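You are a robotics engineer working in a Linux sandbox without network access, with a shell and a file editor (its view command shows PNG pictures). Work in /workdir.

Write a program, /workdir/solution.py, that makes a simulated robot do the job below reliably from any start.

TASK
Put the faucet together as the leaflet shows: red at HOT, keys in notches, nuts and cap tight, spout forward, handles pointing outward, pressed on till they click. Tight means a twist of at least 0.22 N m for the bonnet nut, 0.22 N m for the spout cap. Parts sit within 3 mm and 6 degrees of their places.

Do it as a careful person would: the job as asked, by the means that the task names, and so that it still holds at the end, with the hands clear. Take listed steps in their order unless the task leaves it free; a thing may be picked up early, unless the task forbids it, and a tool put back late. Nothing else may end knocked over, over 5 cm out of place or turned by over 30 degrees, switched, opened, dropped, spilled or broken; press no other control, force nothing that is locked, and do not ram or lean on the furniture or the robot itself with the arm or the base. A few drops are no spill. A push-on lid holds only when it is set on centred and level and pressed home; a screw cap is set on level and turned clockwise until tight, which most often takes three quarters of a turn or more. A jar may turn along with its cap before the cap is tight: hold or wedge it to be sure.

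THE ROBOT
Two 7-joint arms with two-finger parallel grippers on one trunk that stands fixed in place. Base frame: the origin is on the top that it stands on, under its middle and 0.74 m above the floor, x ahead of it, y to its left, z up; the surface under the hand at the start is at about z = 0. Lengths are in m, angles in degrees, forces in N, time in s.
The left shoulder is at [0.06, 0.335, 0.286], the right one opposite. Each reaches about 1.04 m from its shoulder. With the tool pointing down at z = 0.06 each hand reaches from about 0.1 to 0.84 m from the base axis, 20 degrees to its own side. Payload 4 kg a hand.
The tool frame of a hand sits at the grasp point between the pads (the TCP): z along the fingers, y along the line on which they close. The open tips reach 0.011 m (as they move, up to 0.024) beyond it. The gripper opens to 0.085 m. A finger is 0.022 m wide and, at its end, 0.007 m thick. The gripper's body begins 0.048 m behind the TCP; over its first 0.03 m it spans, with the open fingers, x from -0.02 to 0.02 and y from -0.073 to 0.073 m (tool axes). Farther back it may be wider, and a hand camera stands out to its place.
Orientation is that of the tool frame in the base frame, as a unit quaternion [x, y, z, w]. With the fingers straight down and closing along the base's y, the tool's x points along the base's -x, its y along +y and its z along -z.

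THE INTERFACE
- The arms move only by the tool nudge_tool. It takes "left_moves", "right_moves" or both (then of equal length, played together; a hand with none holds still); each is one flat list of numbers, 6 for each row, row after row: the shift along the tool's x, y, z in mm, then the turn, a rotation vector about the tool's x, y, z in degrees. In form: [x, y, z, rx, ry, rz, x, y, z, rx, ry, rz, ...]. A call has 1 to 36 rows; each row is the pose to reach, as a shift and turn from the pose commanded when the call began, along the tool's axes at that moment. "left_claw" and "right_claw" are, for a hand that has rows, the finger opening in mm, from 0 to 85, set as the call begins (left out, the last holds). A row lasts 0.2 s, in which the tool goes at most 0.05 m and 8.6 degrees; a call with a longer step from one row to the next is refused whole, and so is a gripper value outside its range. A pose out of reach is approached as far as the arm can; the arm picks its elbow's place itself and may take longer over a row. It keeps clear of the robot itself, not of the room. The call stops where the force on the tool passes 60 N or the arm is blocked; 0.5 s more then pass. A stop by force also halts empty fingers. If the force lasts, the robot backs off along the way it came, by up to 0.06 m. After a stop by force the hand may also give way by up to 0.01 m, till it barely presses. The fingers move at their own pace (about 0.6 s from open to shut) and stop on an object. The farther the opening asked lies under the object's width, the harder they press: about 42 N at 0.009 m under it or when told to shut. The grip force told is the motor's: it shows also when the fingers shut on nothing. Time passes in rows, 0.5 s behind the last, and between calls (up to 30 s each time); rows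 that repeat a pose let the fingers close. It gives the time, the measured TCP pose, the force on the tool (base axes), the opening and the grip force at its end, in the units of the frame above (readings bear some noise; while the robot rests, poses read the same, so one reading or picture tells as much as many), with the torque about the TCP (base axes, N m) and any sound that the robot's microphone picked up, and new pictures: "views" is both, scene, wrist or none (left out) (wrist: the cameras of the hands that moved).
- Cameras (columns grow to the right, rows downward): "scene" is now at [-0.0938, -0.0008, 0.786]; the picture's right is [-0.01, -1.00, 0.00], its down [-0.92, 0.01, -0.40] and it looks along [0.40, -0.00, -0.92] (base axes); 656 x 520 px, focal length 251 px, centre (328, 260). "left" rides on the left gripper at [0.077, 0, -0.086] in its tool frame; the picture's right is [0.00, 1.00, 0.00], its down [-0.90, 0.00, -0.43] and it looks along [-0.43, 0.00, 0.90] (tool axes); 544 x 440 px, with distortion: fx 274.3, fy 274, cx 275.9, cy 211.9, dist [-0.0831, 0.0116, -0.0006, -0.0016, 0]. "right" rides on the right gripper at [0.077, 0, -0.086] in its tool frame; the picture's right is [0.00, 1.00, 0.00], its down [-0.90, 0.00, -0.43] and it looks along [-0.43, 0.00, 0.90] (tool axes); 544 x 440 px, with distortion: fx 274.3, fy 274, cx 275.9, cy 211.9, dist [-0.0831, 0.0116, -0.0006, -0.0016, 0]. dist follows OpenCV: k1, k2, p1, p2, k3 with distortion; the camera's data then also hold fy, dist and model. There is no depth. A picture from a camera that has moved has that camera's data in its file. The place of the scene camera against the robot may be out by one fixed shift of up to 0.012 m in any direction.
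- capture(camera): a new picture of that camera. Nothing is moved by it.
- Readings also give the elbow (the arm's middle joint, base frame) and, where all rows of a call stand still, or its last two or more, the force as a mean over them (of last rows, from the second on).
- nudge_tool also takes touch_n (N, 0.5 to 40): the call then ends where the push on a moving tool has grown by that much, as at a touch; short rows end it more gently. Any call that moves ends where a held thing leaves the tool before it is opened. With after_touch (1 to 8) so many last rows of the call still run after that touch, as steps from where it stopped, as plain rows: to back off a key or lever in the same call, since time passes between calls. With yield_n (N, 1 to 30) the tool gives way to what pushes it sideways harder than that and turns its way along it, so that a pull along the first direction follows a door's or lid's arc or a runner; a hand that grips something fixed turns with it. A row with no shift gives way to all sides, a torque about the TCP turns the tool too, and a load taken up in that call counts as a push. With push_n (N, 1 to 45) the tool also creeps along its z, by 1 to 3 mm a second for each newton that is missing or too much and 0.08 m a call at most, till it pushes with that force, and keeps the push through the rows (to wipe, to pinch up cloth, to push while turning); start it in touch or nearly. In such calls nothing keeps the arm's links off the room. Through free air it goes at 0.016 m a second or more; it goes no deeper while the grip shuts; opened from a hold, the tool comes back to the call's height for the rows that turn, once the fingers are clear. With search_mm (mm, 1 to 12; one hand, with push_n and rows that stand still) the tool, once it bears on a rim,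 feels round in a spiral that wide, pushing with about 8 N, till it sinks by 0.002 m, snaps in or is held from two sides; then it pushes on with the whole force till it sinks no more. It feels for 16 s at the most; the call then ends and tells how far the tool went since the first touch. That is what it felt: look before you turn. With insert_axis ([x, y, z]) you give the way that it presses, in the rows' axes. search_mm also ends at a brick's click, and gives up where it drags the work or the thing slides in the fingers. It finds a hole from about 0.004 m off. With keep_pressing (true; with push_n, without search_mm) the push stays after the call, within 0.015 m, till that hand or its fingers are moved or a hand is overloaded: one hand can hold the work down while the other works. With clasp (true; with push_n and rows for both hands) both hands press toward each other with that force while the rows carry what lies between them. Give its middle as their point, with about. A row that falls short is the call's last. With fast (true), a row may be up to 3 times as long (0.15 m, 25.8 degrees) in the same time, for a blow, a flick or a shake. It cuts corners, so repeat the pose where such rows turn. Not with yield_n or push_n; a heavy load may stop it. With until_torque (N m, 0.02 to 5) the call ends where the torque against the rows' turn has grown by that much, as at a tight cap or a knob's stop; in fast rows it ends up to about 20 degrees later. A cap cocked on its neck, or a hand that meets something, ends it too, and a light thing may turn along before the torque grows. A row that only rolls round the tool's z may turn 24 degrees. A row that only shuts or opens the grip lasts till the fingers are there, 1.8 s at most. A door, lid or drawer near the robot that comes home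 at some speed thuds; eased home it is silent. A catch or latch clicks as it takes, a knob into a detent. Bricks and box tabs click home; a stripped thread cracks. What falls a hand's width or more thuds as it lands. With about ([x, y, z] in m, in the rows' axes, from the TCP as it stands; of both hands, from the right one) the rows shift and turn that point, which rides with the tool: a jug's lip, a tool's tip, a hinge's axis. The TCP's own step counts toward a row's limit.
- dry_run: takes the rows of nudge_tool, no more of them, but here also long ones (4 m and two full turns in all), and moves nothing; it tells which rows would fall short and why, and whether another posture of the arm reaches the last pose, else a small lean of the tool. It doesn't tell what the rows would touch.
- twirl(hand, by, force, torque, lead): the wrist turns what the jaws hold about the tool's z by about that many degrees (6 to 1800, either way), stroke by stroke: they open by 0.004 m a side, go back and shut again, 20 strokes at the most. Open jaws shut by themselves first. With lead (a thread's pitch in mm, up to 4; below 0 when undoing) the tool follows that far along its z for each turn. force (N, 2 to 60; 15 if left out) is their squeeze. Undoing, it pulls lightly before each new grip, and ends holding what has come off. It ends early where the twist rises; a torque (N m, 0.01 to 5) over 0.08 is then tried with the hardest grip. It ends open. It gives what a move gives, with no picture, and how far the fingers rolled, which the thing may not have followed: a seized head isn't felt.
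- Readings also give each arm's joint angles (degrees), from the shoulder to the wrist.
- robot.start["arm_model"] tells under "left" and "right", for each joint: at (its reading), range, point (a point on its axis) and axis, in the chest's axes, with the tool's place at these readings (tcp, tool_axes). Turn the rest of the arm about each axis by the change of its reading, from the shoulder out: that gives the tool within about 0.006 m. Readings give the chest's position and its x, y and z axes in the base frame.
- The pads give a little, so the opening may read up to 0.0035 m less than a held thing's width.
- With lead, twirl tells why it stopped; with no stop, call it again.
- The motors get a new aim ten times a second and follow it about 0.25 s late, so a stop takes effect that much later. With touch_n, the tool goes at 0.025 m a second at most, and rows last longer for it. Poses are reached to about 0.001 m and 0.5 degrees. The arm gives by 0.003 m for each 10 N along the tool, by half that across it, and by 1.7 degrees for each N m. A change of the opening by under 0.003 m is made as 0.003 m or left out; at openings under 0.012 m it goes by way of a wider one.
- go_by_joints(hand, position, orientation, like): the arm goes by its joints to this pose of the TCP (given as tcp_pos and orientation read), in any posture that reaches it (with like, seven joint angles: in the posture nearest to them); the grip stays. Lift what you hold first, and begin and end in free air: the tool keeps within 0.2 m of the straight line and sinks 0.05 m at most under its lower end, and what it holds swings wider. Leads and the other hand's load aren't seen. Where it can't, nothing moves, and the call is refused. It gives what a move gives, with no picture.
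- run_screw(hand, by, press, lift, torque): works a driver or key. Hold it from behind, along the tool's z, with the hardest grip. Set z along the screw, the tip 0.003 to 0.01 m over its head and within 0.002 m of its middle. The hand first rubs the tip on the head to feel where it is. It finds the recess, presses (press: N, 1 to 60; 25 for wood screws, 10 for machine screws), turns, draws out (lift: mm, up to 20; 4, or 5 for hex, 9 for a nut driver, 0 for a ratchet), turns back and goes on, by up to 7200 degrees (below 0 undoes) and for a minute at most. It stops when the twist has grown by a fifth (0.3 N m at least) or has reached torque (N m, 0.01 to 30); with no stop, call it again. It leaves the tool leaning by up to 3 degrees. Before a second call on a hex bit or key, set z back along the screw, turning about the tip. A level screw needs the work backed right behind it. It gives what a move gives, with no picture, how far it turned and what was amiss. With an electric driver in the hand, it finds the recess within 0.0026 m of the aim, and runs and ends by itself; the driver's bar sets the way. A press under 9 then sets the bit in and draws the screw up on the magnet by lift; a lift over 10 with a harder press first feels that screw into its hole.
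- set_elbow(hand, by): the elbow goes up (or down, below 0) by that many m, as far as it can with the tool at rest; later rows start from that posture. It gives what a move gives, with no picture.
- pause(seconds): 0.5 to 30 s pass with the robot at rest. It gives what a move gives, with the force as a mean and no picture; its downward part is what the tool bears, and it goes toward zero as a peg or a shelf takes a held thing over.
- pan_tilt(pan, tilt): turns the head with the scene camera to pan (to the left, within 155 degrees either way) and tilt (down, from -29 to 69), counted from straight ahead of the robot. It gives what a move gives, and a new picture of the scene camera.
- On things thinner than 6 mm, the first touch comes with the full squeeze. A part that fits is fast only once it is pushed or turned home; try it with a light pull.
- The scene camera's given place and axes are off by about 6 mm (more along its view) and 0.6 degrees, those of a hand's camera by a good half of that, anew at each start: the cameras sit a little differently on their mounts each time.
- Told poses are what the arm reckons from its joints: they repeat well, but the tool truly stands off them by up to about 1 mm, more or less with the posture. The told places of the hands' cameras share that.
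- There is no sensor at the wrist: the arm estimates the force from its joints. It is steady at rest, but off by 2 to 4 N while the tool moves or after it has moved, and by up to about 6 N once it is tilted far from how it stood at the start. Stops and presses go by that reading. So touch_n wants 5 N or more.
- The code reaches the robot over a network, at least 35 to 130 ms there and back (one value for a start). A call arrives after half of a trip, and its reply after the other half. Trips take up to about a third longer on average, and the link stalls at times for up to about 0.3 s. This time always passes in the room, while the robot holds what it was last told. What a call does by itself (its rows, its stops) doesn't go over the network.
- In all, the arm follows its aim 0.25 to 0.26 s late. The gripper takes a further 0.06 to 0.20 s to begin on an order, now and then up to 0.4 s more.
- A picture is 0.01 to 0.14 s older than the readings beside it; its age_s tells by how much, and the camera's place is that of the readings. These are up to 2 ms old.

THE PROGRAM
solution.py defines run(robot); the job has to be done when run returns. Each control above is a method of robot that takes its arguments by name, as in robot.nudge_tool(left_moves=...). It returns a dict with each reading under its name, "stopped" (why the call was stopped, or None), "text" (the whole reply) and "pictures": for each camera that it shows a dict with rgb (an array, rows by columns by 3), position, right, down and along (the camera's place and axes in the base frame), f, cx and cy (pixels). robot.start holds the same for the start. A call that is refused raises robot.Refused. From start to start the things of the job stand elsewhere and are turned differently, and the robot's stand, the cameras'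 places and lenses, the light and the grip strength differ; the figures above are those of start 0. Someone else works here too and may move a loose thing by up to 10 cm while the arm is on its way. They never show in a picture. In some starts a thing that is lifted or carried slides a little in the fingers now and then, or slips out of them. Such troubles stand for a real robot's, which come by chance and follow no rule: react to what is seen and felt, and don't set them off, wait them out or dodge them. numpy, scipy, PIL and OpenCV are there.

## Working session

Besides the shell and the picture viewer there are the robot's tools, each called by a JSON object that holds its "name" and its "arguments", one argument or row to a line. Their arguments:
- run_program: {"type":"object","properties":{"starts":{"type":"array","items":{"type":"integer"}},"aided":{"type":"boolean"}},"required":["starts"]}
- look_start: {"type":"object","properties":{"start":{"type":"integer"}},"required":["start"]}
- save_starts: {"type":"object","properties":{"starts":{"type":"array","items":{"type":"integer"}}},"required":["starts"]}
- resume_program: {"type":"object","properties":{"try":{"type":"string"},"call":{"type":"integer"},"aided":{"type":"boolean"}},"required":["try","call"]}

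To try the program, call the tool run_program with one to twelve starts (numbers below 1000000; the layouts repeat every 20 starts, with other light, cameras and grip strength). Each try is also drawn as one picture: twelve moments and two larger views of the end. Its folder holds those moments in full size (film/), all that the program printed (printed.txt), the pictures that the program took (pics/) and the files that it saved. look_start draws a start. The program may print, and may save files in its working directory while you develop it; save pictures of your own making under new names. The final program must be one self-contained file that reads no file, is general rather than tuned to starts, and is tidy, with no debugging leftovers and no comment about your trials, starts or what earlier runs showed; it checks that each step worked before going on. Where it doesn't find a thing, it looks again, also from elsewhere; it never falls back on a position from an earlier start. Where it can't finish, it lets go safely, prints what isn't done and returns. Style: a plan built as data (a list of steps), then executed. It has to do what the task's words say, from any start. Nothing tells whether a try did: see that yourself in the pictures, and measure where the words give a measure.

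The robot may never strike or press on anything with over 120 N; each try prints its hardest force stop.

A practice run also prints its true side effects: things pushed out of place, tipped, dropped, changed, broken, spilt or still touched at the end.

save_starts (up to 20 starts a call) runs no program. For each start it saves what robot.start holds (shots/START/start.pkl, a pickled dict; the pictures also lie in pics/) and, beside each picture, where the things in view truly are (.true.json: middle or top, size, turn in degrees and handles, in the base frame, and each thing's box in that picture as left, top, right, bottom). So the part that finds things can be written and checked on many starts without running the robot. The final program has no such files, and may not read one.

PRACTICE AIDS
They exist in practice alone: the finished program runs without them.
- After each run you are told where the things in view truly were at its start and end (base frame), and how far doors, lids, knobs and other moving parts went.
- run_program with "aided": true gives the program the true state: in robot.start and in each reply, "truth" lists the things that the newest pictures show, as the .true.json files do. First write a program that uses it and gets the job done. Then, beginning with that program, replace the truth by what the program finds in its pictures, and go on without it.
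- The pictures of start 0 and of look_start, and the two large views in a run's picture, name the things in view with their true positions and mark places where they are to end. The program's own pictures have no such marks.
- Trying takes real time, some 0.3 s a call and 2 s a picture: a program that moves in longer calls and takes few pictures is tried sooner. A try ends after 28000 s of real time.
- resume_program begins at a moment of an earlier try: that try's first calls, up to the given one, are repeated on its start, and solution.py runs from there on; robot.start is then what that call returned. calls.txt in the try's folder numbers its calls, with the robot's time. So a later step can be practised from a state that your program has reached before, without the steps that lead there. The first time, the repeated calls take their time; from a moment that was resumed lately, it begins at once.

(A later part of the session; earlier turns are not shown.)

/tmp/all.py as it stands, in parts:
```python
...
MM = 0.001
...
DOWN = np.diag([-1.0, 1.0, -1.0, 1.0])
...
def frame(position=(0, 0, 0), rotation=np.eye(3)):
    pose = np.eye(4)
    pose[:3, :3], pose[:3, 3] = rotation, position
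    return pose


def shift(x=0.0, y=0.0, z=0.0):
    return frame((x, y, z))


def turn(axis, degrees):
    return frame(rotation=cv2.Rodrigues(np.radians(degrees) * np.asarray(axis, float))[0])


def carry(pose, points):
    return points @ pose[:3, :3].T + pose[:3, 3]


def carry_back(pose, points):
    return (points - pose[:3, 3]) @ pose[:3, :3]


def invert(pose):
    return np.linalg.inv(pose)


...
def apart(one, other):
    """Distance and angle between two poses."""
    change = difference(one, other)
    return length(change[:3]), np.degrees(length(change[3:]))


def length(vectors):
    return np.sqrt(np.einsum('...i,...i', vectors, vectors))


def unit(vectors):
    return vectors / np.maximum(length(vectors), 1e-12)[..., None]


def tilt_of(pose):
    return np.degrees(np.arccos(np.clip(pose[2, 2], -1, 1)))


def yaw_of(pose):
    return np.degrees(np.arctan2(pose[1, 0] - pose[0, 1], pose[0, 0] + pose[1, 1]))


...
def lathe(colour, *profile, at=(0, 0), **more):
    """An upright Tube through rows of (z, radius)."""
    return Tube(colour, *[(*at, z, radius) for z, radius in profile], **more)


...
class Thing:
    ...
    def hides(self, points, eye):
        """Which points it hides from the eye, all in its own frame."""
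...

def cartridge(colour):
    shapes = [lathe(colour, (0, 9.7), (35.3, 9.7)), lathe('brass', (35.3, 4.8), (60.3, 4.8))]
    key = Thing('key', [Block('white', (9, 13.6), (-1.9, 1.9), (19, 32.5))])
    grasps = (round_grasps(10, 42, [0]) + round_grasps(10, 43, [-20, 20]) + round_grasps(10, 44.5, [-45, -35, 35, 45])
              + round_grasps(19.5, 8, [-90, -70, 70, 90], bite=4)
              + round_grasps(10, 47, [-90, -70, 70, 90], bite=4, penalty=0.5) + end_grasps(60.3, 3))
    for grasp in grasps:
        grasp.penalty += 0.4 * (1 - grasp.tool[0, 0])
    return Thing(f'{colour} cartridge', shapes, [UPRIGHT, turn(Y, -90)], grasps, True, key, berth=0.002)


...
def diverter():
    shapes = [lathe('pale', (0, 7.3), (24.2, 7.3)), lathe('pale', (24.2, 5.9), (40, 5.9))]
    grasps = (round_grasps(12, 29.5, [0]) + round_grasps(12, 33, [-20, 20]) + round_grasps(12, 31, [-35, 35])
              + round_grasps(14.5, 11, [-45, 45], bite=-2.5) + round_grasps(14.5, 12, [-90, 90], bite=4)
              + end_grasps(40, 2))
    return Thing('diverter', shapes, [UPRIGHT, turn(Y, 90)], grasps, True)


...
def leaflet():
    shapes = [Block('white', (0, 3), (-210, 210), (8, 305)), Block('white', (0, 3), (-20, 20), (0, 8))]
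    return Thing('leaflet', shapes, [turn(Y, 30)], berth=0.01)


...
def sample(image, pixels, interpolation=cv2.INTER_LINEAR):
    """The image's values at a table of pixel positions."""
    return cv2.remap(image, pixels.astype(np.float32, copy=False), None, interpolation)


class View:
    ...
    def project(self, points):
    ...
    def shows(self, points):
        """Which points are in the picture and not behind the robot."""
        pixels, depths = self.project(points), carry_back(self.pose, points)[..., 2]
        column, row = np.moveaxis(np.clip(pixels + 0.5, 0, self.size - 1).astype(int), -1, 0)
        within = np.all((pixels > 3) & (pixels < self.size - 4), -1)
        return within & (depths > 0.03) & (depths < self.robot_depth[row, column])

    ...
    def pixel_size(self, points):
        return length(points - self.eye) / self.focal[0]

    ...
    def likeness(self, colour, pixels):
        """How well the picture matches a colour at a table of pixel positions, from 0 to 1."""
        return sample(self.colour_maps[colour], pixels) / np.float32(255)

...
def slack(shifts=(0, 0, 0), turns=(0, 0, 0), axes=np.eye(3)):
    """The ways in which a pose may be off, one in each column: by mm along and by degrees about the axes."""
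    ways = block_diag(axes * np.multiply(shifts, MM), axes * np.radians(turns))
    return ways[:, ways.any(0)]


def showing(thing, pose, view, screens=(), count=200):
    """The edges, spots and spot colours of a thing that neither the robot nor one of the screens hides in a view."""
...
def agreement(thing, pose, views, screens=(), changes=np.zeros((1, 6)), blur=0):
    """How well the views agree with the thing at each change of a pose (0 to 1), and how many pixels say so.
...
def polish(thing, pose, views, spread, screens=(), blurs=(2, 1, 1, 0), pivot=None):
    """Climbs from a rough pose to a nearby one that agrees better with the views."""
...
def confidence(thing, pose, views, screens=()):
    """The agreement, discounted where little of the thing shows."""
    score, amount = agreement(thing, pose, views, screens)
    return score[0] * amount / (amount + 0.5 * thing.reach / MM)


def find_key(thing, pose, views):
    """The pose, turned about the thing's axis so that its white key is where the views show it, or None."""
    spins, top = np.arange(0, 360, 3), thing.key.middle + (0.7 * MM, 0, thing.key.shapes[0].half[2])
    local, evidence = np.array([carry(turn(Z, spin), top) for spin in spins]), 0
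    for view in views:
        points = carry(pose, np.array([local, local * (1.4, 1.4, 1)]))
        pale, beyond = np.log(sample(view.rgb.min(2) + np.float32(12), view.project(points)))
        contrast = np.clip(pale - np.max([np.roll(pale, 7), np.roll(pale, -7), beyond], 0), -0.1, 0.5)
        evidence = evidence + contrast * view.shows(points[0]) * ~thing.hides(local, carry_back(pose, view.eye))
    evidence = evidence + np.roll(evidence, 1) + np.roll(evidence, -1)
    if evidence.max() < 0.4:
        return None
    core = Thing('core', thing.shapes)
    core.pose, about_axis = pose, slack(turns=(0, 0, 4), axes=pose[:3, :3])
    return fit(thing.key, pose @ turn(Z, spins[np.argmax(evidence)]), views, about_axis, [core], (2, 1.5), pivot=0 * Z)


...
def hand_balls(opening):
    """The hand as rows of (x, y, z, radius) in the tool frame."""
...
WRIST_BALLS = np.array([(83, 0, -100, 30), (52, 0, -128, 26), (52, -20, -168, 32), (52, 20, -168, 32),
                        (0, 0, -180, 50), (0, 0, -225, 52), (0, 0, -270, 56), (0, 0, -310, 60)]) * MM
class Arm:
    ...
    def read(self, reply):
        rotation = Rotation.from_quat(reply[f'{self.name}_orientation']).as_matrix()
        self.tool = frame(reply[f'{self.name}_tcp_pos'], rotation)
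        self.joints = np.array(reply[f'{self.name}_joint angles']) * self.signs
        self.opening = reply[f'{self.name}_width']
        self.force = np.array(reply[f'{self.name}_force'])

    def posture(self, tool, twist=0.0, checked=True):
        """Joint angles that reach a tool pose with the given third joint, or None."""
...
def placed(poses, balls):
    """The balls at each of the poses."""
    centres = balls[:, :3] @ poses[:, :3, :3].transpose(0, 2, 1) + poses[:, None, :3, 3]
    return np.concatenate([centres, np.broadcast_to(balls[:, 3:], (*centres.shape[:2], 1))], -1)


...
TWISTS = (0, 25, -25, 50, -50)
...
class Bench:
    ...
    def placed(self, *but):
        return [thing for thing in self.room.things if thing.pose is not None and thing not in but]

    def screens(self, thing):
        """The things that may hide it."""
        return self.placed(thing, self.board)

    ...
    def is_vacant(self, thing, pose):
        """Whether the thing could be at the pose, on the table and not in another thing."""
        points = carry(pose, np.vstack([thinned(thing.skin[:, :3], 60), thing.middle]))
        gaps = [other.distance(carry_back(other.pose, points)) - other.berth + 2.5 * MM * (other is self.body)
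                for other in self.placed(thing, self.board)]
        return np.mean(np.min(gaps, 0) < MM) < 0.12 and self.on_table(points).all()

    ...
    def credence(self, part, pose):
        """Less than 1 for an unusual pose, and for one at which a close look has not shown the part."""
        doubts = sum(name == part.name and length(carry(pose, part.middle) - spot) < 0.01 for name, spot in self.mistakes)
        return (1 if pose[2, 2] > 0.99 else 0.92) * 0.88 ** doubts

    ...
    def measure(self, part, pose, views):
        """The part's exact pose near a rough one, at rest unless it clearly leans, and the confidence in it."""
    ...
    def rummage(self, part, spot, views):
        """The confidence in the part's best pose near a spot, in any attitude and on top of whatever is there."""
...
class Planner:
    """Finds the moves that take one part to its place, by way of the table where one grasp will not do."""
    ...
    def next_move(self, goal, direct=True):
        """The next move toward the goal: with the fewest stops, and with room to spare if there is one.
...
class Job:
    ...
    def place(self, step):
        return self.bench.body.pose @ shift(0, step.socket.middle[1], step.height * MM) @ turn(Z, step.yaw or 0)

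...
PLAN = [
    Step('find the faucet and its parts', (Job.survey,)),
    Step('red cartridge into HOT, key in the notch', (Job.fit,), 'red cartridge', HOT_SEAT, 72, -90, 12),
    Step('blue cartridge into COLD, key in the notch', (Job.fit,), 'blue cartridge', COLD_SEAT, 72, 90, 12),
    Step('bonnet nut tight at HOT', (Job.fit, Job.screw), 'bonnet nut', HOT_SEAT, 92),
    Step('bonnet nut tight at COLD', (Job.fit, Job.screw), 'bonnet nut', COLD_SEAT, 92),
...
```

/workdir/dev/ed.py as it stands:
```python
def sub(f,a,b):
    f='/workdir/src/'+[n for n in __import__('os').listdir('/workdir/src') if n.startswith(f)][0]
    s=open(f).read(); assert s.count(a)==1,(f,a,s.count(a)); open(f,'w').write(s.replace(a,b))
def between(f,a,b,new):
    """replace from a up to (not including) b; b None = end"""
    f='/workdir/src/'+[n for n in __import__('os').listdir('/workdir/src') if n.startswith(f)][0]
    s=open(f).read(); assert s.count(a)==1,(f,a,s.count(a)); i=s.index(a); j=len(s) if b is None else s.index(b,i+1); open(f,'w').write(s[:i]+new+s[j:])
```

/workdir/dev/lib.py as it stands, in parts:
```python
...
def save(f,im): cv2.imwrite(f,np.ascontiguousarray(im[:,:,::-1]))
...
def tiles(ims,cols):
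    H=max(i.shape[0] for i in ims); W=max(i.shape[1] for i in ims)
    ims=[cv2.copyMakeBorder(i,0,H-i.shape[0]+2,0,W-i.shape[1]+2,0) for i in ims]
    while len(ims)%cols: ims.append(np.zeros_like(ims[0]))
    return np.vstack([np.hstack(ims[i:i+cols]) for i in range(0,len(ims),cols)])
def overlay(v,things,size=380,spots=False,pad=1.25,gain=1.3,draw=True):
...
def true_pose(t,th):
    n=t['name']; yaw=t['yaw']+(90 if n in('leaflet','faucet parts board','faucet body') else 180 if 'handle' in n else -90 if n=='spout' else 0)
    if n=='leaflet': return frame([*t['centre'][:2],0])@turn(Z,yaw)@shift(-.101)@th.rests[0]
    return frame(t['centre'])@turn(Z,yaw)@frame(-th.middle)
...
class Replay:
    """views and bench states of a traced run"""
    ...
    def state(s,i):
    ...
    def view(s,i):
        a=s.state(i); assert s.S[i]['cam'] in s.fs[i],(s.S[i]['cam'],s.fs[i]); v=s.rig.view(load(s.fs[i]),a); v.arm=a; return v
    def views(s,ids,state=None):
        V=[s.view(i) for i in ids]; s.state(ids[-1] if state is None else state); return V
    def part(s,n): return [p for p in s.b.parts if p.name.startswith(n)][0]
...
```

```bash
cd /workdir && cat > /tmp/t60.py <<'E'
exec(open('/workdir/dev/lib.py').read())
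R=Replay('017_start0'); V=R.views([80,81]); b=R.b
n=[p for p in b.parts if p.name=='bonnet nut']
print([ (p.name, None if p.pose is None else (p.centre*1000).round()) for p in b.parts])
sc,pose=b.rummage(n[0],np.array([.289,-.168,.06]),V); print(sc,pose[:3,3],b.is_vacant(n[0],pose),b.credence(n[0],pose))
ims=[R.view(i).rgb for i in (0,1,79,80,81)]
print([ (i,R.S[i]['cam']) for i in range(len(R.S)) if R.S[i]['cam']=='scene'])
E
python3 /tmp/t60.py
```

```text
[('spout', array([259., 302.,  31.])), ('red handle', array([365., 141.,  26.])), ('blue handle', array([100., 167.,  13.])), ('red cartridge', array([ 350., -157.,  101.])), ('blue cartridge', array([ 350., -361.,  103.])), ('spout cap', array([260.,  48.,  26.])), ('bonnet nut', None), ('bonnet nut', None), ('bearing ring', array([169., -30.,  13.])), ('diverter', array([84., -3., 20.]))]
0.7458140638945785 [ 0.26 -0.2  -0.  ] True 1.0
[(0, 'scene'), (15, 'scene'), (27, 'scene'), (43, 'scene'), (59, 'scene'), (79, 'scene'), (90, 'scene'), (98, 'scene'), (104, 'scene')]
```

```bash
cd /workdir && cat > /tmp/t61.py <<'E'
exec(open('/workdir/dev/lib.py').read())
ims=[]
for run,(i,j) in (('017_start0',(43,59)),('017_start8',(None,None))):
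    R=Replay(run); sc=[k for k in range(len(R.S)) if R.S[k]['cam']=='scene']; print(sc)
    if i is None: i,j=sc[5],sc[6]
    a,b=R.view(i),R.view(j); print(apart(a.told,b.told))
    la,lb=[np.log(cv2.GaussianBlur(v.rgb.astype(np.float32),(0,0),0.8)+12) for v in (a,b)]
    d=lb-la; d-=np.median(d.reshape(-1,3),0)
    ims+=[b.rgb,np.clip(128+d*300,0,255).astype(np.uint8)]
save('/tmp/a.png',tiles(ims,2))
E
python3 /tmp/t61.py
```

```text
[0, 15, 27, 43, 59, 79, 90, 98, 104]
(np.float64(0.0), np.float64(0.0))
[0, 14, 26, 40, 52, 64, 84, 94, 101, 108, 115, 125, 132, 144, 159, 166, 172]
(np.float64(0.0), np.float64(0.0))
```

View /tmp/a.png

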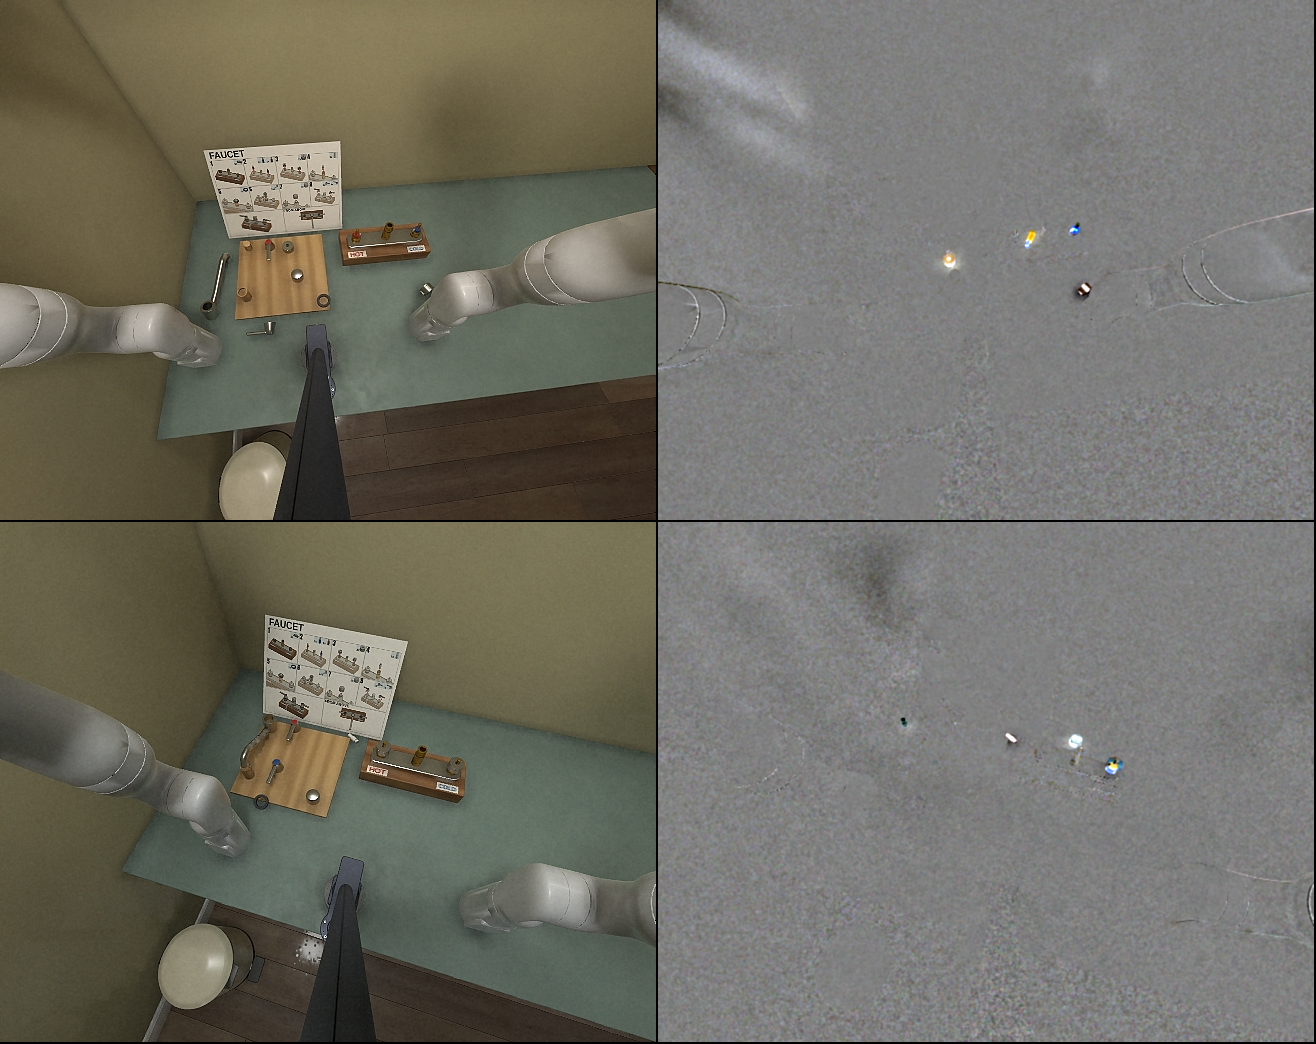

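```bash
cd /workdir && sed -n '1,/DROPPED red/p' runs/017_start17/trace.txt | sed 's/  */ /g' | cut -c1-110 | grep "194\.\|found\|inspect\|confirm"; sed -n '/DROPPED spout cap/,/inspect spout cap/p' runs/017_start8/trace.txt | sed 's/  */ /g' | cut -c1-130; grep -B2 "diverter has moved" runs/017_start13/trace.txt | head -3|cut -c1-100; cat > /tmp/t62.py <<'E'
exec(open('/workdir/dev/lib.py').read())
ims=[]
R=Replay('017_start17'); d=R.part('div')
for i in (9,10,11):
    v=R.view(i); d.pose=shift(.195,-.012,.009); ims.append(overlay(v,d,260,pad=2.2,draw=False))
    v.colour_weight=0; e=agreement(d,d.pose,[v])[0][0]; v.colour_weight=1; print(i,e,agreement(d,d.pose,[v])[0][0],v.camera.table_tone,v.pixel_size(d.centre))
for run,ids,st in (('017_start3',(110,111),112),('017_start8',(113,114),115),('017_start13',(112,113,114),114),('017_start1',(130,131),132)):
    R=Replay(run); V=R.views(ids,st); d=R.part('div')
    for v in V:
        ims.append(overlay(v,d,260,pad=2.2,draw=True)); v.colour_weight=0; e=agreement(d,d.pose,[v],R.b.screens(d))[0][0]; v.colour_weight=1; print(run,e,agreement(d,d.pose,[v],R.b.screens(d))[0][0])
save('/tmp/a.png',tiles(ims,4))
E
python3 /tmp/t62.py
```

```text
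 70.0 #27 rummage diverter v9 v10 v5 [194. -12. 24.] 0.39 err[ 0.1 -0.2 0.2] tilt 0/0
 103.5 #29 rummage diverter v11 v9 v10 [194. -12. 24.] 0.51 err[-0.1 -0.4 0.2] tilt 177/0
 481.4 #65 found; missing ['diverter'] v24 cpu 394
 493.6 #70 inspect red cartridge v25 v26 0.74 at [116.9 96.8 -0.1] tilt 0 err[ 1.9 -1.2 -1. ] tilt 0/0 yaw 0.6
 499.1 #73 confirm v27 0.78 err[ 1.5 -1.2 -1. ] tilt 0/0 yaw 0.6
1502.0 #574 SETBACK DROPPED spout cap from [ 400.3 -108.7 219.9]
1520.2 #582 found; missing [] v161 cpu 387
1526.9 #586 inspect spout cap v162 v163 0.52 at [ 396.7 -104.3 113.2] tilt 18 err[ 96.8 118.7 109.4] tilt 18/90
1085.5 #408   inspect diverter v113 v112 0.58 at [312.8 480.9   7.7] tilt 90  err[0.8 0.3 0.7] tilt 
1085.5 #408   move right to [290.  320.    7.3] tilt 90 cost 8.5 lean 40>0 open 64
1107.4 #414 SETBACK the diverter has moved
9 0.49400193558135513 0.757661759853363 [4.85 0.09 0.09] 0.00142536236218897
10 0.4914398592768099 0.4375757873058319 [5.02 0.09 0.09] 0.0015300576052695671
11 0.8782251583578778 0.612890362739563 [4.91 0.09 0.09] 0.0009704709292885143
017_start3 0.3636890039917539 0.9039573073387146
017_start3 0.5145463538139197 0.9576471447944641
017_start8 0.43163020949820285 0.8963280320167542
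017_start8 0.5410085661115166 0.8865310549736023
017_start13 0.44282748988705245 0.906951904296875
017_start13 0.5031879241158547 0.9168628454208374
017_start13 0.10101315156461405 0.6467024087905884
017_start1 0.5585315282603398 0.9242193698883057
017_start1 0.4420319229482479 0.9413580298423767
```

View /tmp/a.png

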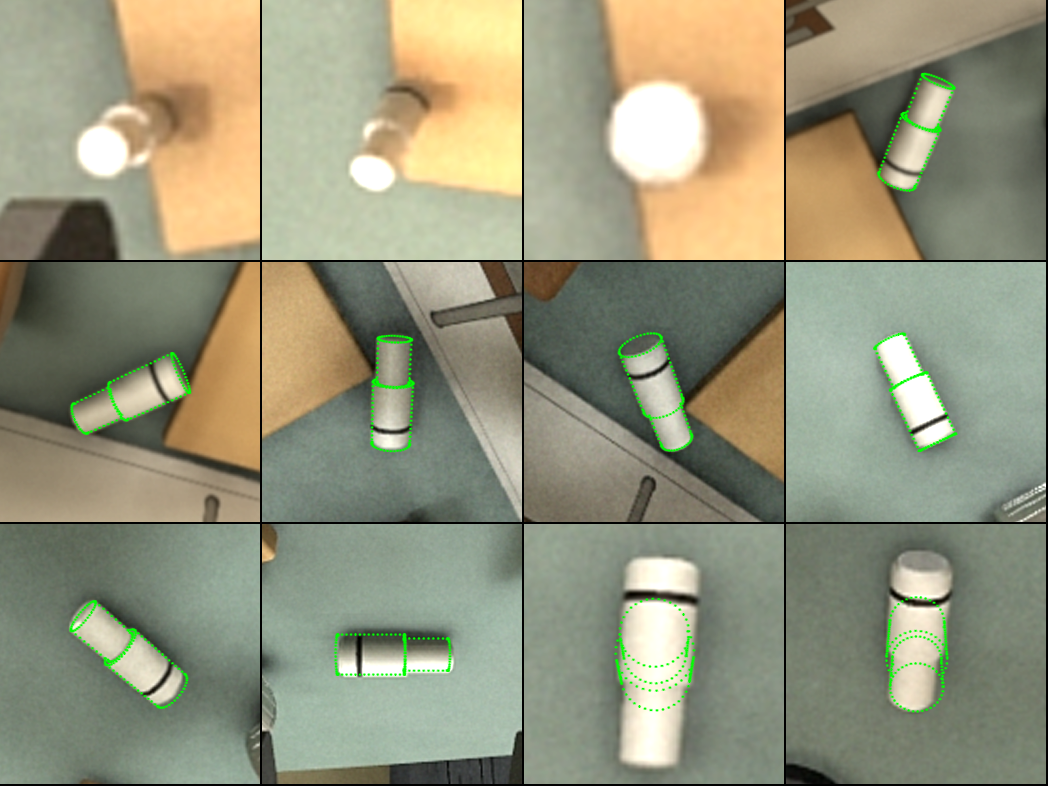

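```bash
cd /workdir && cat > /tmp/t63.py <<'E'
exec(open('/workdir/dev/lib.py').read())
ims=[]
for run,ids,st,name in (('017_start19',(17,18),19,'red c'),('017_start8',(71,72),73,'bonnet'),('017_start8',(169,170),171,'spout cap'),('017_start15',(48,49),50,'bonnet')):
    R=Replay(run); V=R.views(ids,st); d=[p for p in R.b.parts if p.name.startswith(name) and p.pose is not None and tilt_of(p.pose)>60][0]
    for v in V:
        ims+=[overlay(v,d,250,pad=1.4,draw=k,gain=1.1) for k in (0,1)]; v.colour_weight=0; e=agreement(d,d.pose,[v],R.b.screens(d))[0][0]; v.colour_weight=1; print(run,round(e,2),round(agreement(d,d.pose,[v],R.b.screens(d))[0][0],2))
save('/tmp/a.png',tiles(ims,4))
E
python3 /tmp/t63.py
```

```text
017_start19 0.67 0.75
017_start19 0.48 0.82
017_start8 0.56 0.87
017_start8 0.38 0.77
017_start8 0.42 0.83
017_start8 0.55 0.89
017_start15 0.41 0.81
017_start15 0.51 0.87
```

View /tmp/a.png

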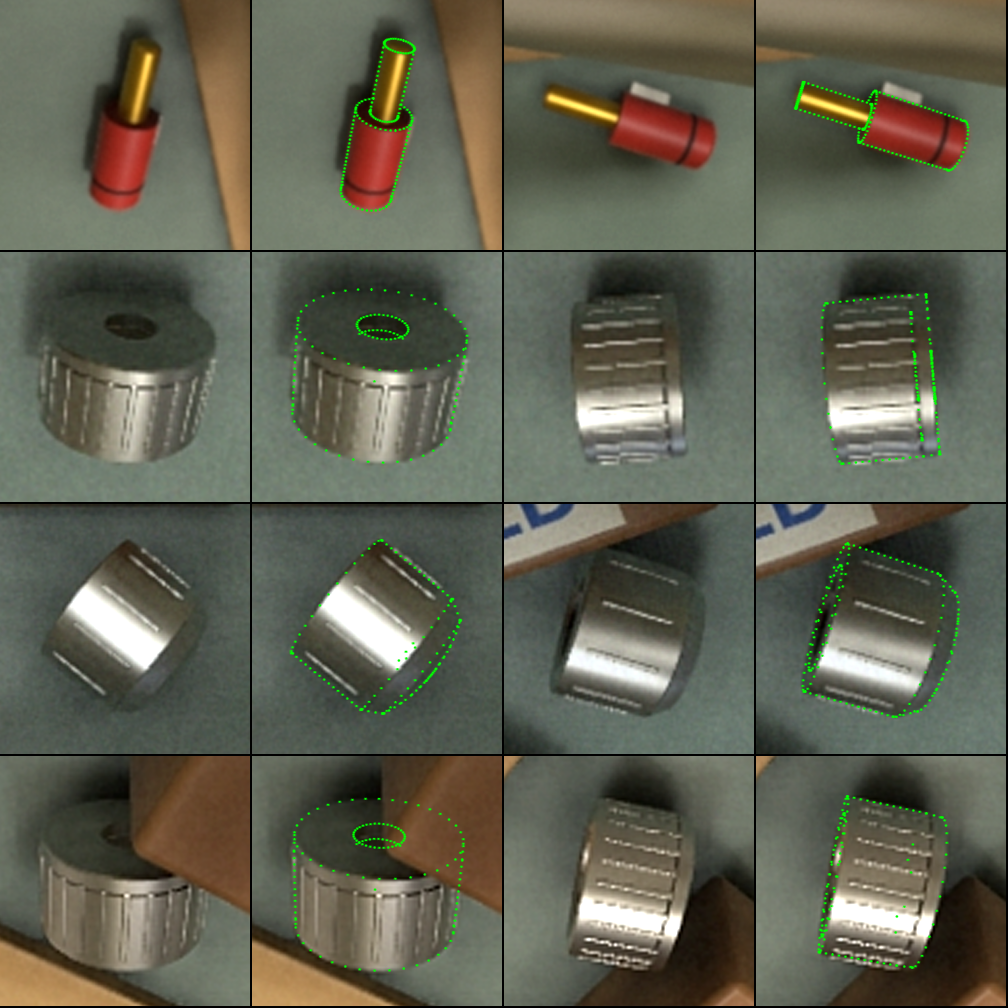

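```bash
cd /workdir && cat > /tmp/t64.py <<'E'
exec(open('/workdir/dev/lib.py').read())
for name,r,cases in (('div',7.4,(('017_start3',(110,111),112),('017_start8',(113,114),115),('017_start13',(112,113),114),('017_start13',(134,135),136))),('red c',9.8,(('017_start19',(17,18),19),('017_start19',(21,22),23),('017_start15',(22,23),24)))):
    zs=np.arange(4,12,.5); tot=0
    for run,ids,st in cases:
        R=Replay(run); V=R.views(ids,st); d=R.part(name)
        for v in V:
            eye=carry_back(d.pose,v.eye); a=np.arctan2(eye[1],eye[0])+np.linspace(-.7,.7,9)
            P=np.array([[[r*np.cos(t),r*np.sin(t),z] for t in a] for z in zs])*MM
            l=sample(v.rgb.astype(np.float32).sum(2),v.project(carry(d.pose,P))).mean(1); tot=tot+l/l.max(); print(zs[np.argmin(l)],end=' ')
    print(name,tot/tot.max())
def why(run,st,name):
    R=Replay(run); R.state(st); b=R.b; p=R.part(name); print(run,p.name,(p.centre*1000).round(),'axis',p.pose[:3,2],'leaflet',b.leaflet.pose[:3,3],yaw_of(b.leaflet.pose@invert(b.leaflet.rests[0])))
    for t in R.S[st]['truth'].get('leaflet',[]): print('  leaflet err',(b.leaflet.pose-true_pose(t,b.leaflet))[:3,3]*1000)
    res=[]
    for g in p.grasps:
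        tool=p.pose@g.tool
        if tool[2,2]>-.35: continue
        B=placed(tool[None],np.vstack([hand_balls(g.width+.008),WRIST_BALLS]))
        gaps={t.name:b.room.gaps(B,[o for o in b.room.things if o is not t],table=False).min() for t in b.placed(p)}
        gaps['table']=(B[...,2]-B[...,3]).min()
        k=min(gaps,key=gaps.get); ik=[a.name[0] for a in b.rig.arms if any(a.posture(tool,t) is not None for t in TWISTS)]
        res.append((gaps[k],k,g.width,tilt_of(tool@DOWN),ik))
    for r in sorted(res,key=lambda r:-r[0])[:4]: print('  ',round(r[0]*1000,1),r[1],r[2],round(r[3]),r[4])
    for r in [r for r in sorted(res,key=lambda r:-r[0]) if r[4]][:2]: print('  ik',round(r[0]*1000,1),r[1],r[2],round(r[3]),r[4])
why('017_start3',112,'div'); why('017_start8',122,'div') if 0 else why('017_start8',115,'div'); why('017_start13',26,'red c'); why('017_start1',28,'red c')
E
python3 /tmp/t64.py
```

```text
7.0 7.5 7.5 7.5 7.0 8.0 7.0 6.5 div [1.   1.   1.   0.95 0.78 0.55 0.35 0.33 0.5  0.74 0.9  0.98 0.99 0.99 0.98 0.98]
8.5 8.5 8.5 8.5 8.5 8.5 red c [1.   1.   1.   1.   1.   0.98 0.89 0.7  0.52 0.49 0.57 0.75 0.93 0.99 1.   1.  ]
017_start3 diverter [477.  34.   8.] axis [ 0.74 -0.67  0.  ] leaflet [0.49 0.18 0.  ] 0.005105522047904019
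   -1.2 leaflet 0.0145 15 ['l', 'r']
   -1.2 leaflet 0.0145 15 ['l', 'r']
   -2.5 board 0.0145 0 ['l', 'r']
   -8.8 leaflet 0.0145 15 ['l', 'r']
  ik -1.2 leaflet 0.0145 15 ['l', 'r']
  ik -1.2 leaflet 0.0145 15 ['l', 'r']
017_start8 diverter [481.  92.   7.] axis [0.53 0.85 0.  ] leaflet [0.5  0.21 0.  ] -0.41622687167914457
   -4.3 leaflet 0.0145 25 ['r']
   -4.3 leaflet 0.0145 25 ['r']
   -6.4 leaflet 0.0145 10 ['l', 'r']
   -6.4 leaflet 0.0145 10 ['l', 'r']
  ik -4.3 leaflet 0.0145 25 ['r']
  ik -4.3 leaflet 0.0145 25 ['r']
017_start13 red cartridge [751. 465.  10.] axis [-0.71  0.7   0.  ] leaflet [0.66 0.32 0.  ] -44.47485644641264
   -1.1 board 0.01 49 ['l']
   -1.1 board 0.01 49 ['l']
   -1.2 board 0.0195 6 []
   -1.2 board 0.01 29 []
  ik -1.1 board 0.01 49 ['l']
  ik -1.1 board 0.01 49 ['l']
017_start1 red cartridge [68. 26.  9.] axis [-0.26 -0.97  0.  ] leaflet [0.5  0.16 0.  ] -0.8211382104550431
   0.3 table 0.0603 61 ['l', 'r']
   -2.4 robot 0.0603 61 ['l', 'r']
   -3.0 table 0.0603 46 ['l', 'r']
   -3.6 robot 0.0603 46 ['l', 'r']
  ik 0.3 table 0.0603 61 ['l', 'r']
  ik -2.4 robot 0.0603 61 ['l', 'r']
```

```bash
cd /workdir && cp -r src /tmp/src_017 && cat > /tmp/e1.py <<'E'
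exec(open('/workdir/dev/ed.py').read())
sub('c',"""    shapes = [lathe(colour, (0, 9.7), (35.3, 9.7)), lathe('brass', (35.3, 4.8), (60.3, 4.8))]
""","""    shapes = [lathe(colour, (0, 9.7), (35.3, 9.7)), lathe('brass', (35.3, 4.8), (60.3, 4.8)), o_ring(colour, 8.4, 9.7)]
""")
sub('c',"""def cartridge(colour):""","""def o_ring(colour, height, radius):
    \"\"\"The two edges of a thin seal round a part.\"\"\"
    return lathe(colour, (height - 0.9, radius), (height + 0.9, radius), bore=0)


def cartridge(colour):""")
sub('c',"""lathe('pale', (24.2, 5.9), (40, 5.9))]""","""lathe('pale', (24.2, 5.9), (40, 5.9)), o_ring('pale', 7.3, 7.3)]""")
sub('c',"(height + 0.9, radius), bore=0)","(height + 0.9, radius))")
sub('c',"[turn(Y, 30)], berth=0.01)","[turn(Y, 30)], berth=0.004)")
E
python3 /tmp/e1.py; cat > /tmp/t65.py <<'E'
exec(open('/workdir/dev/lib.py').read())
for run,ids,st,name in (('017_start3',(110,111),112,'div'),('017_start8',(113,114),115,'div'),('017_start13',(112,113),114,'div'),('017_start13',(114,),114,'div'),('017_start1',(130,131),132,'div'),('017_start13',(103,104),105,'div'),('017_start15',(87,88),89,'div'),('017_start19',(17,18),19,'red c'),('017_start19',(12,13),14,'red c'),('017_start15',(22,23),24,'red c')):
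    R=Replay(run); V=R.views(ids,st); d=R.part(name); old=copy(d); old.shapes=d.shapes[:2]
    print(run,ids,name,'old %.2f new %.2f blur %.2f'%(confidence(old,d.pose,V,R.b.screens(d)),confidence(d,d.pose,V,R.b.screens(d)),agreement(d,d.pose,V,R.b.screens(d),blur=1)[0][0]),end=' ')
    s,p=R.b.measure(d,d.pose,V); s2,p2=R.b.rummage(d,d.centre,V); print('measure %.2f tilt %.0f rummage %.2f tilt %.0f'%(s,tilt_of(p),s2,tilt_of(p2)))
def plan(run,st,name,k):
    R=Replay(run); R.state(st); b=R.b; p=R.part(name); t=time.time(); step=PLAN[k]
    m=Planner(b,p).next_move(R.job.place(step),False)
    print(run,st,name,None if m is None else (m.arm.name,(m.target[:3,3]*1000).round(),round(tilt_of(m.target)),round(m.cost,1),round(tilt_of(m.pick.tool@DOWN))),'%.0fs'%(time.time()-t))
plan('017_start3',112,'div',5); plan('017_start8',115,'div',5); plan('017_start13',26,'red c',1); plan('017_start1',28,'red c',1)
E
python3 /tmp/t65.py
```

```text
017_start3 (110, 111) div old 0.56 new 0.57 blur 0.60 measure 0.58 tilt 90 rummage 0.58 tilt 90
017_start8 (113, 114) div old 0.58 new 0.61 blur 0.61 measure 0.61 tilt 90 rummage 0.62 tilt 90
017_start13 (112, 113) div old 0.58 new 0.60 blur 0.61 measure 0.61 tilt 90 rummage 0.60 tilt 90
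017_start13 (114,) div old 0.19 new 0.26 blur 0.32 measure 0.34 tilt 90 rummage 0.46 tilt 112
017_start1 (130, 131) div old 0.60 new 0.59 blur 0.63 measure 0.57 tilt 8 rummage 0.62 tilt 144
017_start13 (103, 104) div old 0.73 new 0.73 blur 0.70 measure 0.73 tilt 0 rummage 0.73 tilt 0
017_start15 (87, 88) div old 0.68 new 0.67 blur 0.66 measure 0.67 tilt 0 rummage 0.68 tilt 0
017_start19 (17, 18) red c old 0.61 new 0.62 blur 0.62 measure 0.63 tilt 90 rummage 0.63 tilt 90Traceback (most recent call last):
  File "/tmp/t65.py", line 4, in <module>
    print(run,ids,name,'old %.2f new %.2f blur %.2f'%(confidence(old,d.pose,V,R.b.screens(d)),confidence(d,d.pose,V,R.b.screens(d)),agreement(d,d.pose,V,R.b.screens(d),blur=1)[0][0]),end=' ')
                                                      ~~~~~~~~~~^^^^^^^^^^^^^^^^^^^^^^^^^^^^^
  File "/tmp/all.py", line 721, in confidence
    score, amount = agreement(thing, pose, views, screens)
                    ~~~~~~~~~^^^^^^^^^^^^^^^^^^^^^^^^^^^^^
  File "/tmp/all.py", line 684, in agreement
    centre, turns = carry(pose, thing.middle), Rotation.from_rotvec(changes[:, 3:]).as_matrix()
                    ~~~~~^^^^^^^^^^^^^^^^^^^^
  File "/tmp/all.py", line 47, in carry
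    return points @ pose[:3, :3].T + pose[:3, 3]
                    ~~~~^^^^^^^^
TypeError: 'NoneType' object is not subscriptable
```

```bash
cd /workdir && cat > /tmp/t66.py <<'E'
exec(open('/workdir/dev/lib.py').read())
R=Replay('017_start1'); V=R.views((130,131),132); d=R.part('div'); b=R.b
t=R.S[132]['truth']['diverter valve'][0]; print(t)
best=[]
for yaw in range(0,360,10):
    p=frame(t['centre'])@turn(Z,yaw)@turn(Y,90)@frame(-d.middle); p=polish(d,p,V,slack((2,2,0),(0,0,4)),(),(1,1,0)); best.append((confidence(d,p,V),yaw,p))
s,yaw,p=max(best,key=lambda r:r[0]); print(s,yaw,b.measure(d,p,V)[0])
s2,p2=b.rummage(d,d.centre,V); ims=[]
for q in (p,p2):
    d.pose=q; ims+=[overlay(v,d,250,pad=1.6,gain=1) for v in V]
    print([round(float(agreement(d,q,V,blur=k)[0][0]),2) for k in (0,1,2)],agreement(d,q,V)[1])
save('/tmp/a.png',tiles(ims,4))
def plan(run,st,name,k):
    R=Replay(run); R.state(st); b=R.b; p=R.part(name); t=time.time(); step=PLAN[k]
    m=Planner(b,p).next_move(R.job.place(step),False)
    print(run,st,name,None if m is None else (m.arm.name,(m.target[:3,3]*1000).round(),round(tilt_of(m.target)),round(m.cost,1),round(tilt_of(m.pick.tool@DOWN))),'%.0fs'%(time.time()-t))
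plan('017_start3',112,'div',5); plan('017_start8',115,'div',5); plan('017_start13',26,'red c',1); plan('017_start1',28,'red c',1)
E
python3 /tmp/t66.py
```

```text
{'name': 'diverter valve', 'centre': [0.179, -0.135, 0.007], 'size': [0.015, 0.015, 0.04], 'yaw': -74.0, 'tilt': 90, 'foot_top_z': [-0.002, 0.017]}
0.5847349898162453 10 0.5775360118369873
[0.62, 0.58, 0.46] 186
[0.7, 0.67, 0.56] 131
017_start3 112 div ('right', array([243., -70.,   7.]), 90, np.float64(9.3), 0) 5s
017_start8 115 div None 1s
017_start13 26 red c ('left', array([ 350., -120.,   10.]), 90, np.float64(16.0), 9) 4s
017_start1 28 red c None 1s
```

View /tmp/a.png

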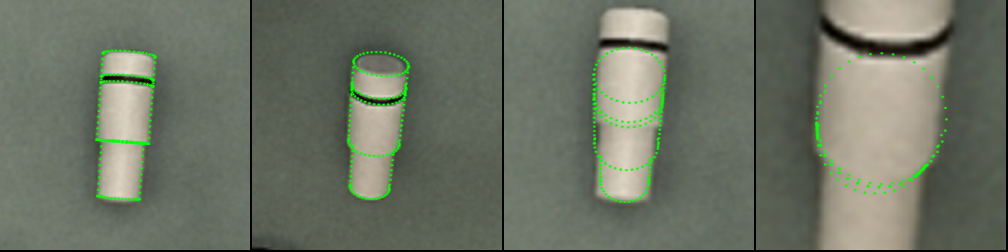

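```bash
cd /workdir && cat > /tmp/e2.py <<'E'
exec(open('/workdir/dev/ed.py').read())
sub('e',"def find_key(",'''def overspill(thing, pose, views, screens):
    """How much of the thing's colour shows just outside its outline, where none of the screens accounts for it."""
    found = [np.zeros(10)]
    for view in views:
        points, tangents = np.hsplit(showing(thing, pose, view, screens, 60)[0], 2)
        aside = unit(np.cross(tangents, view.eye - points)) * (1.5 * MM + 2.5 * view.pixel_size(points))[:, None]
        rays = np.vstack([points + aside, points - aside]) - view.eye
        behind = view.eye - rays * view.eye[2] / np.minimum(rays[:, 2:], -MM)
        behind = behind[view.shows(behind)]
        for other, place in [(thing, pose)] + [(screen, screen.pose) for screen in screens]:
            behind = behind[~other.hides(carry_back(place, behind), carry_back(place, view.eye))]
        if len(behind):
            pixels = view.project(behind)[None]
            found.append(np.max([view.likeness(colour, pixels)[0] for colour in set(thing.colours)], 0))
    return np.concatenate(found).mean()


def find_key(''')
E
python3 /tmp/e2.py; cat > /tmp/t67.py <<'E'
exec(open('/workdir/dev/lib.py').read())
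import re,collections
R=Replay('017_start1'); V=R.views((130,131),132); d=R.part('div'); b=R.b
t=R.S[132]['truth']['diverter valve'][0]
p=polish(d,frame(t['centre'])@turn(Z,10)@turn(Y,90)@frame(-d.middle),V,slack((2,2,0),(0,0,4)),(),(1,1,0)); s2,p2=b.rummage(d,d.centre,V)
t0=time.time(); print([overspill(d,q,V,b.screens(d)) for q in (p,p2,d.pose)],time.time()-t0)
out=collections.defaultdict(list)
for run in sorted(glob.glob('/workdir/runs/017_start*')):
    R=Replay(os.path.basename(run))
    for l in open(run+'/trace.txt'):
        m=re.search(r'inspect (.*?) ((?:v\d+ )+)(\S+) at \[(.*?)\] tilt (\d+).*err\[(.*?)\] tilt \d+/(\d+)',l)
        if not m: continue
        ids=[int(x[1:]) for x in m[2].split()]
        if max(ids)+1>=len(R.S): continue
        V=R.views(ids,max(ids)+1); at=np.array(m[4].split(),float)*MM
        ps=[p for p in R.b.parts if p.name==m[1] and p.pose is not None and length(p.pose[:3,3]-at)<.003]
        if not ps: continue
        p=ps[0]; ok=length(np.array(m[6].split(),float))<7 and abs(int(m[5])-int(m[7]))<15
        o=overspill(p,p.pose,V,R.b.screens(p))
        out[m[1].split()[-1],ok,'lying' if 30<int(m[5])<150 else 'up'].append(round(float(o),2))
for k in sorted(out): print(k,len(out[k]),'median',np.median(out[k]),'top',sorted(out[k])[-5:])
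E
python3 /tmp/t67.py
```

```text
[np.float64(0.1148992954233826), np.float64(0.26893424231647733), np.float64(0.21504843116917435)] 0.0290679931640625
('cap', np.False_, 'up') 1 median 0.06 top [0.06]
('cap', True, 'lying') 1 median 0.17 top [0.17]
('cap', True, 'up') 1 median 0.05 top [0.05]
('cartridge', True, 'lying') 37 median 0.07 top [0.11, 0.11, 0.12, 0.13, 0.16]
('cartridge', True, 'up') 50 median 0.035 top [0.1, 0.1, 0.11, 0.12, 0.12]
('diverter', False, 'lying') 1 median 0.21 top [0.21]
('diverter', np.False_, 'up') 1 median 0.22 top [0.22]
('diverter', True, 'lying') 11 median 0.14 top [0.15, 0.16, 0.18, 0.18, 0.18]
('diverter', True, 'up') 10 median 0.035 top [0.04, 0.04, 0.05, 0.07, 0.09]
('nut', np.False_, 'lying') 2 median 0.0 top [0.0, 0.0]
('nut', np.False_, 'up') 1 median 0.0 top [0.0]
('nut', True, 'lying') 7 median 0.11 top [0.11, 0.11, 0.12, 0.13, 0.2]
('nut', True, 'up') 45 median 0.31 top [0.37, 0.38, 0.39, 0.41, 0.41]
('ring', True, 'up') 8 median 0.11499999999999999 top [0.11, 0.12, 0.15, 0.16, 0.16]
('spout', True, 'up') 7 median 0.09 top [0.08, 0.09, 0.13, 0.2, 0.21]
```

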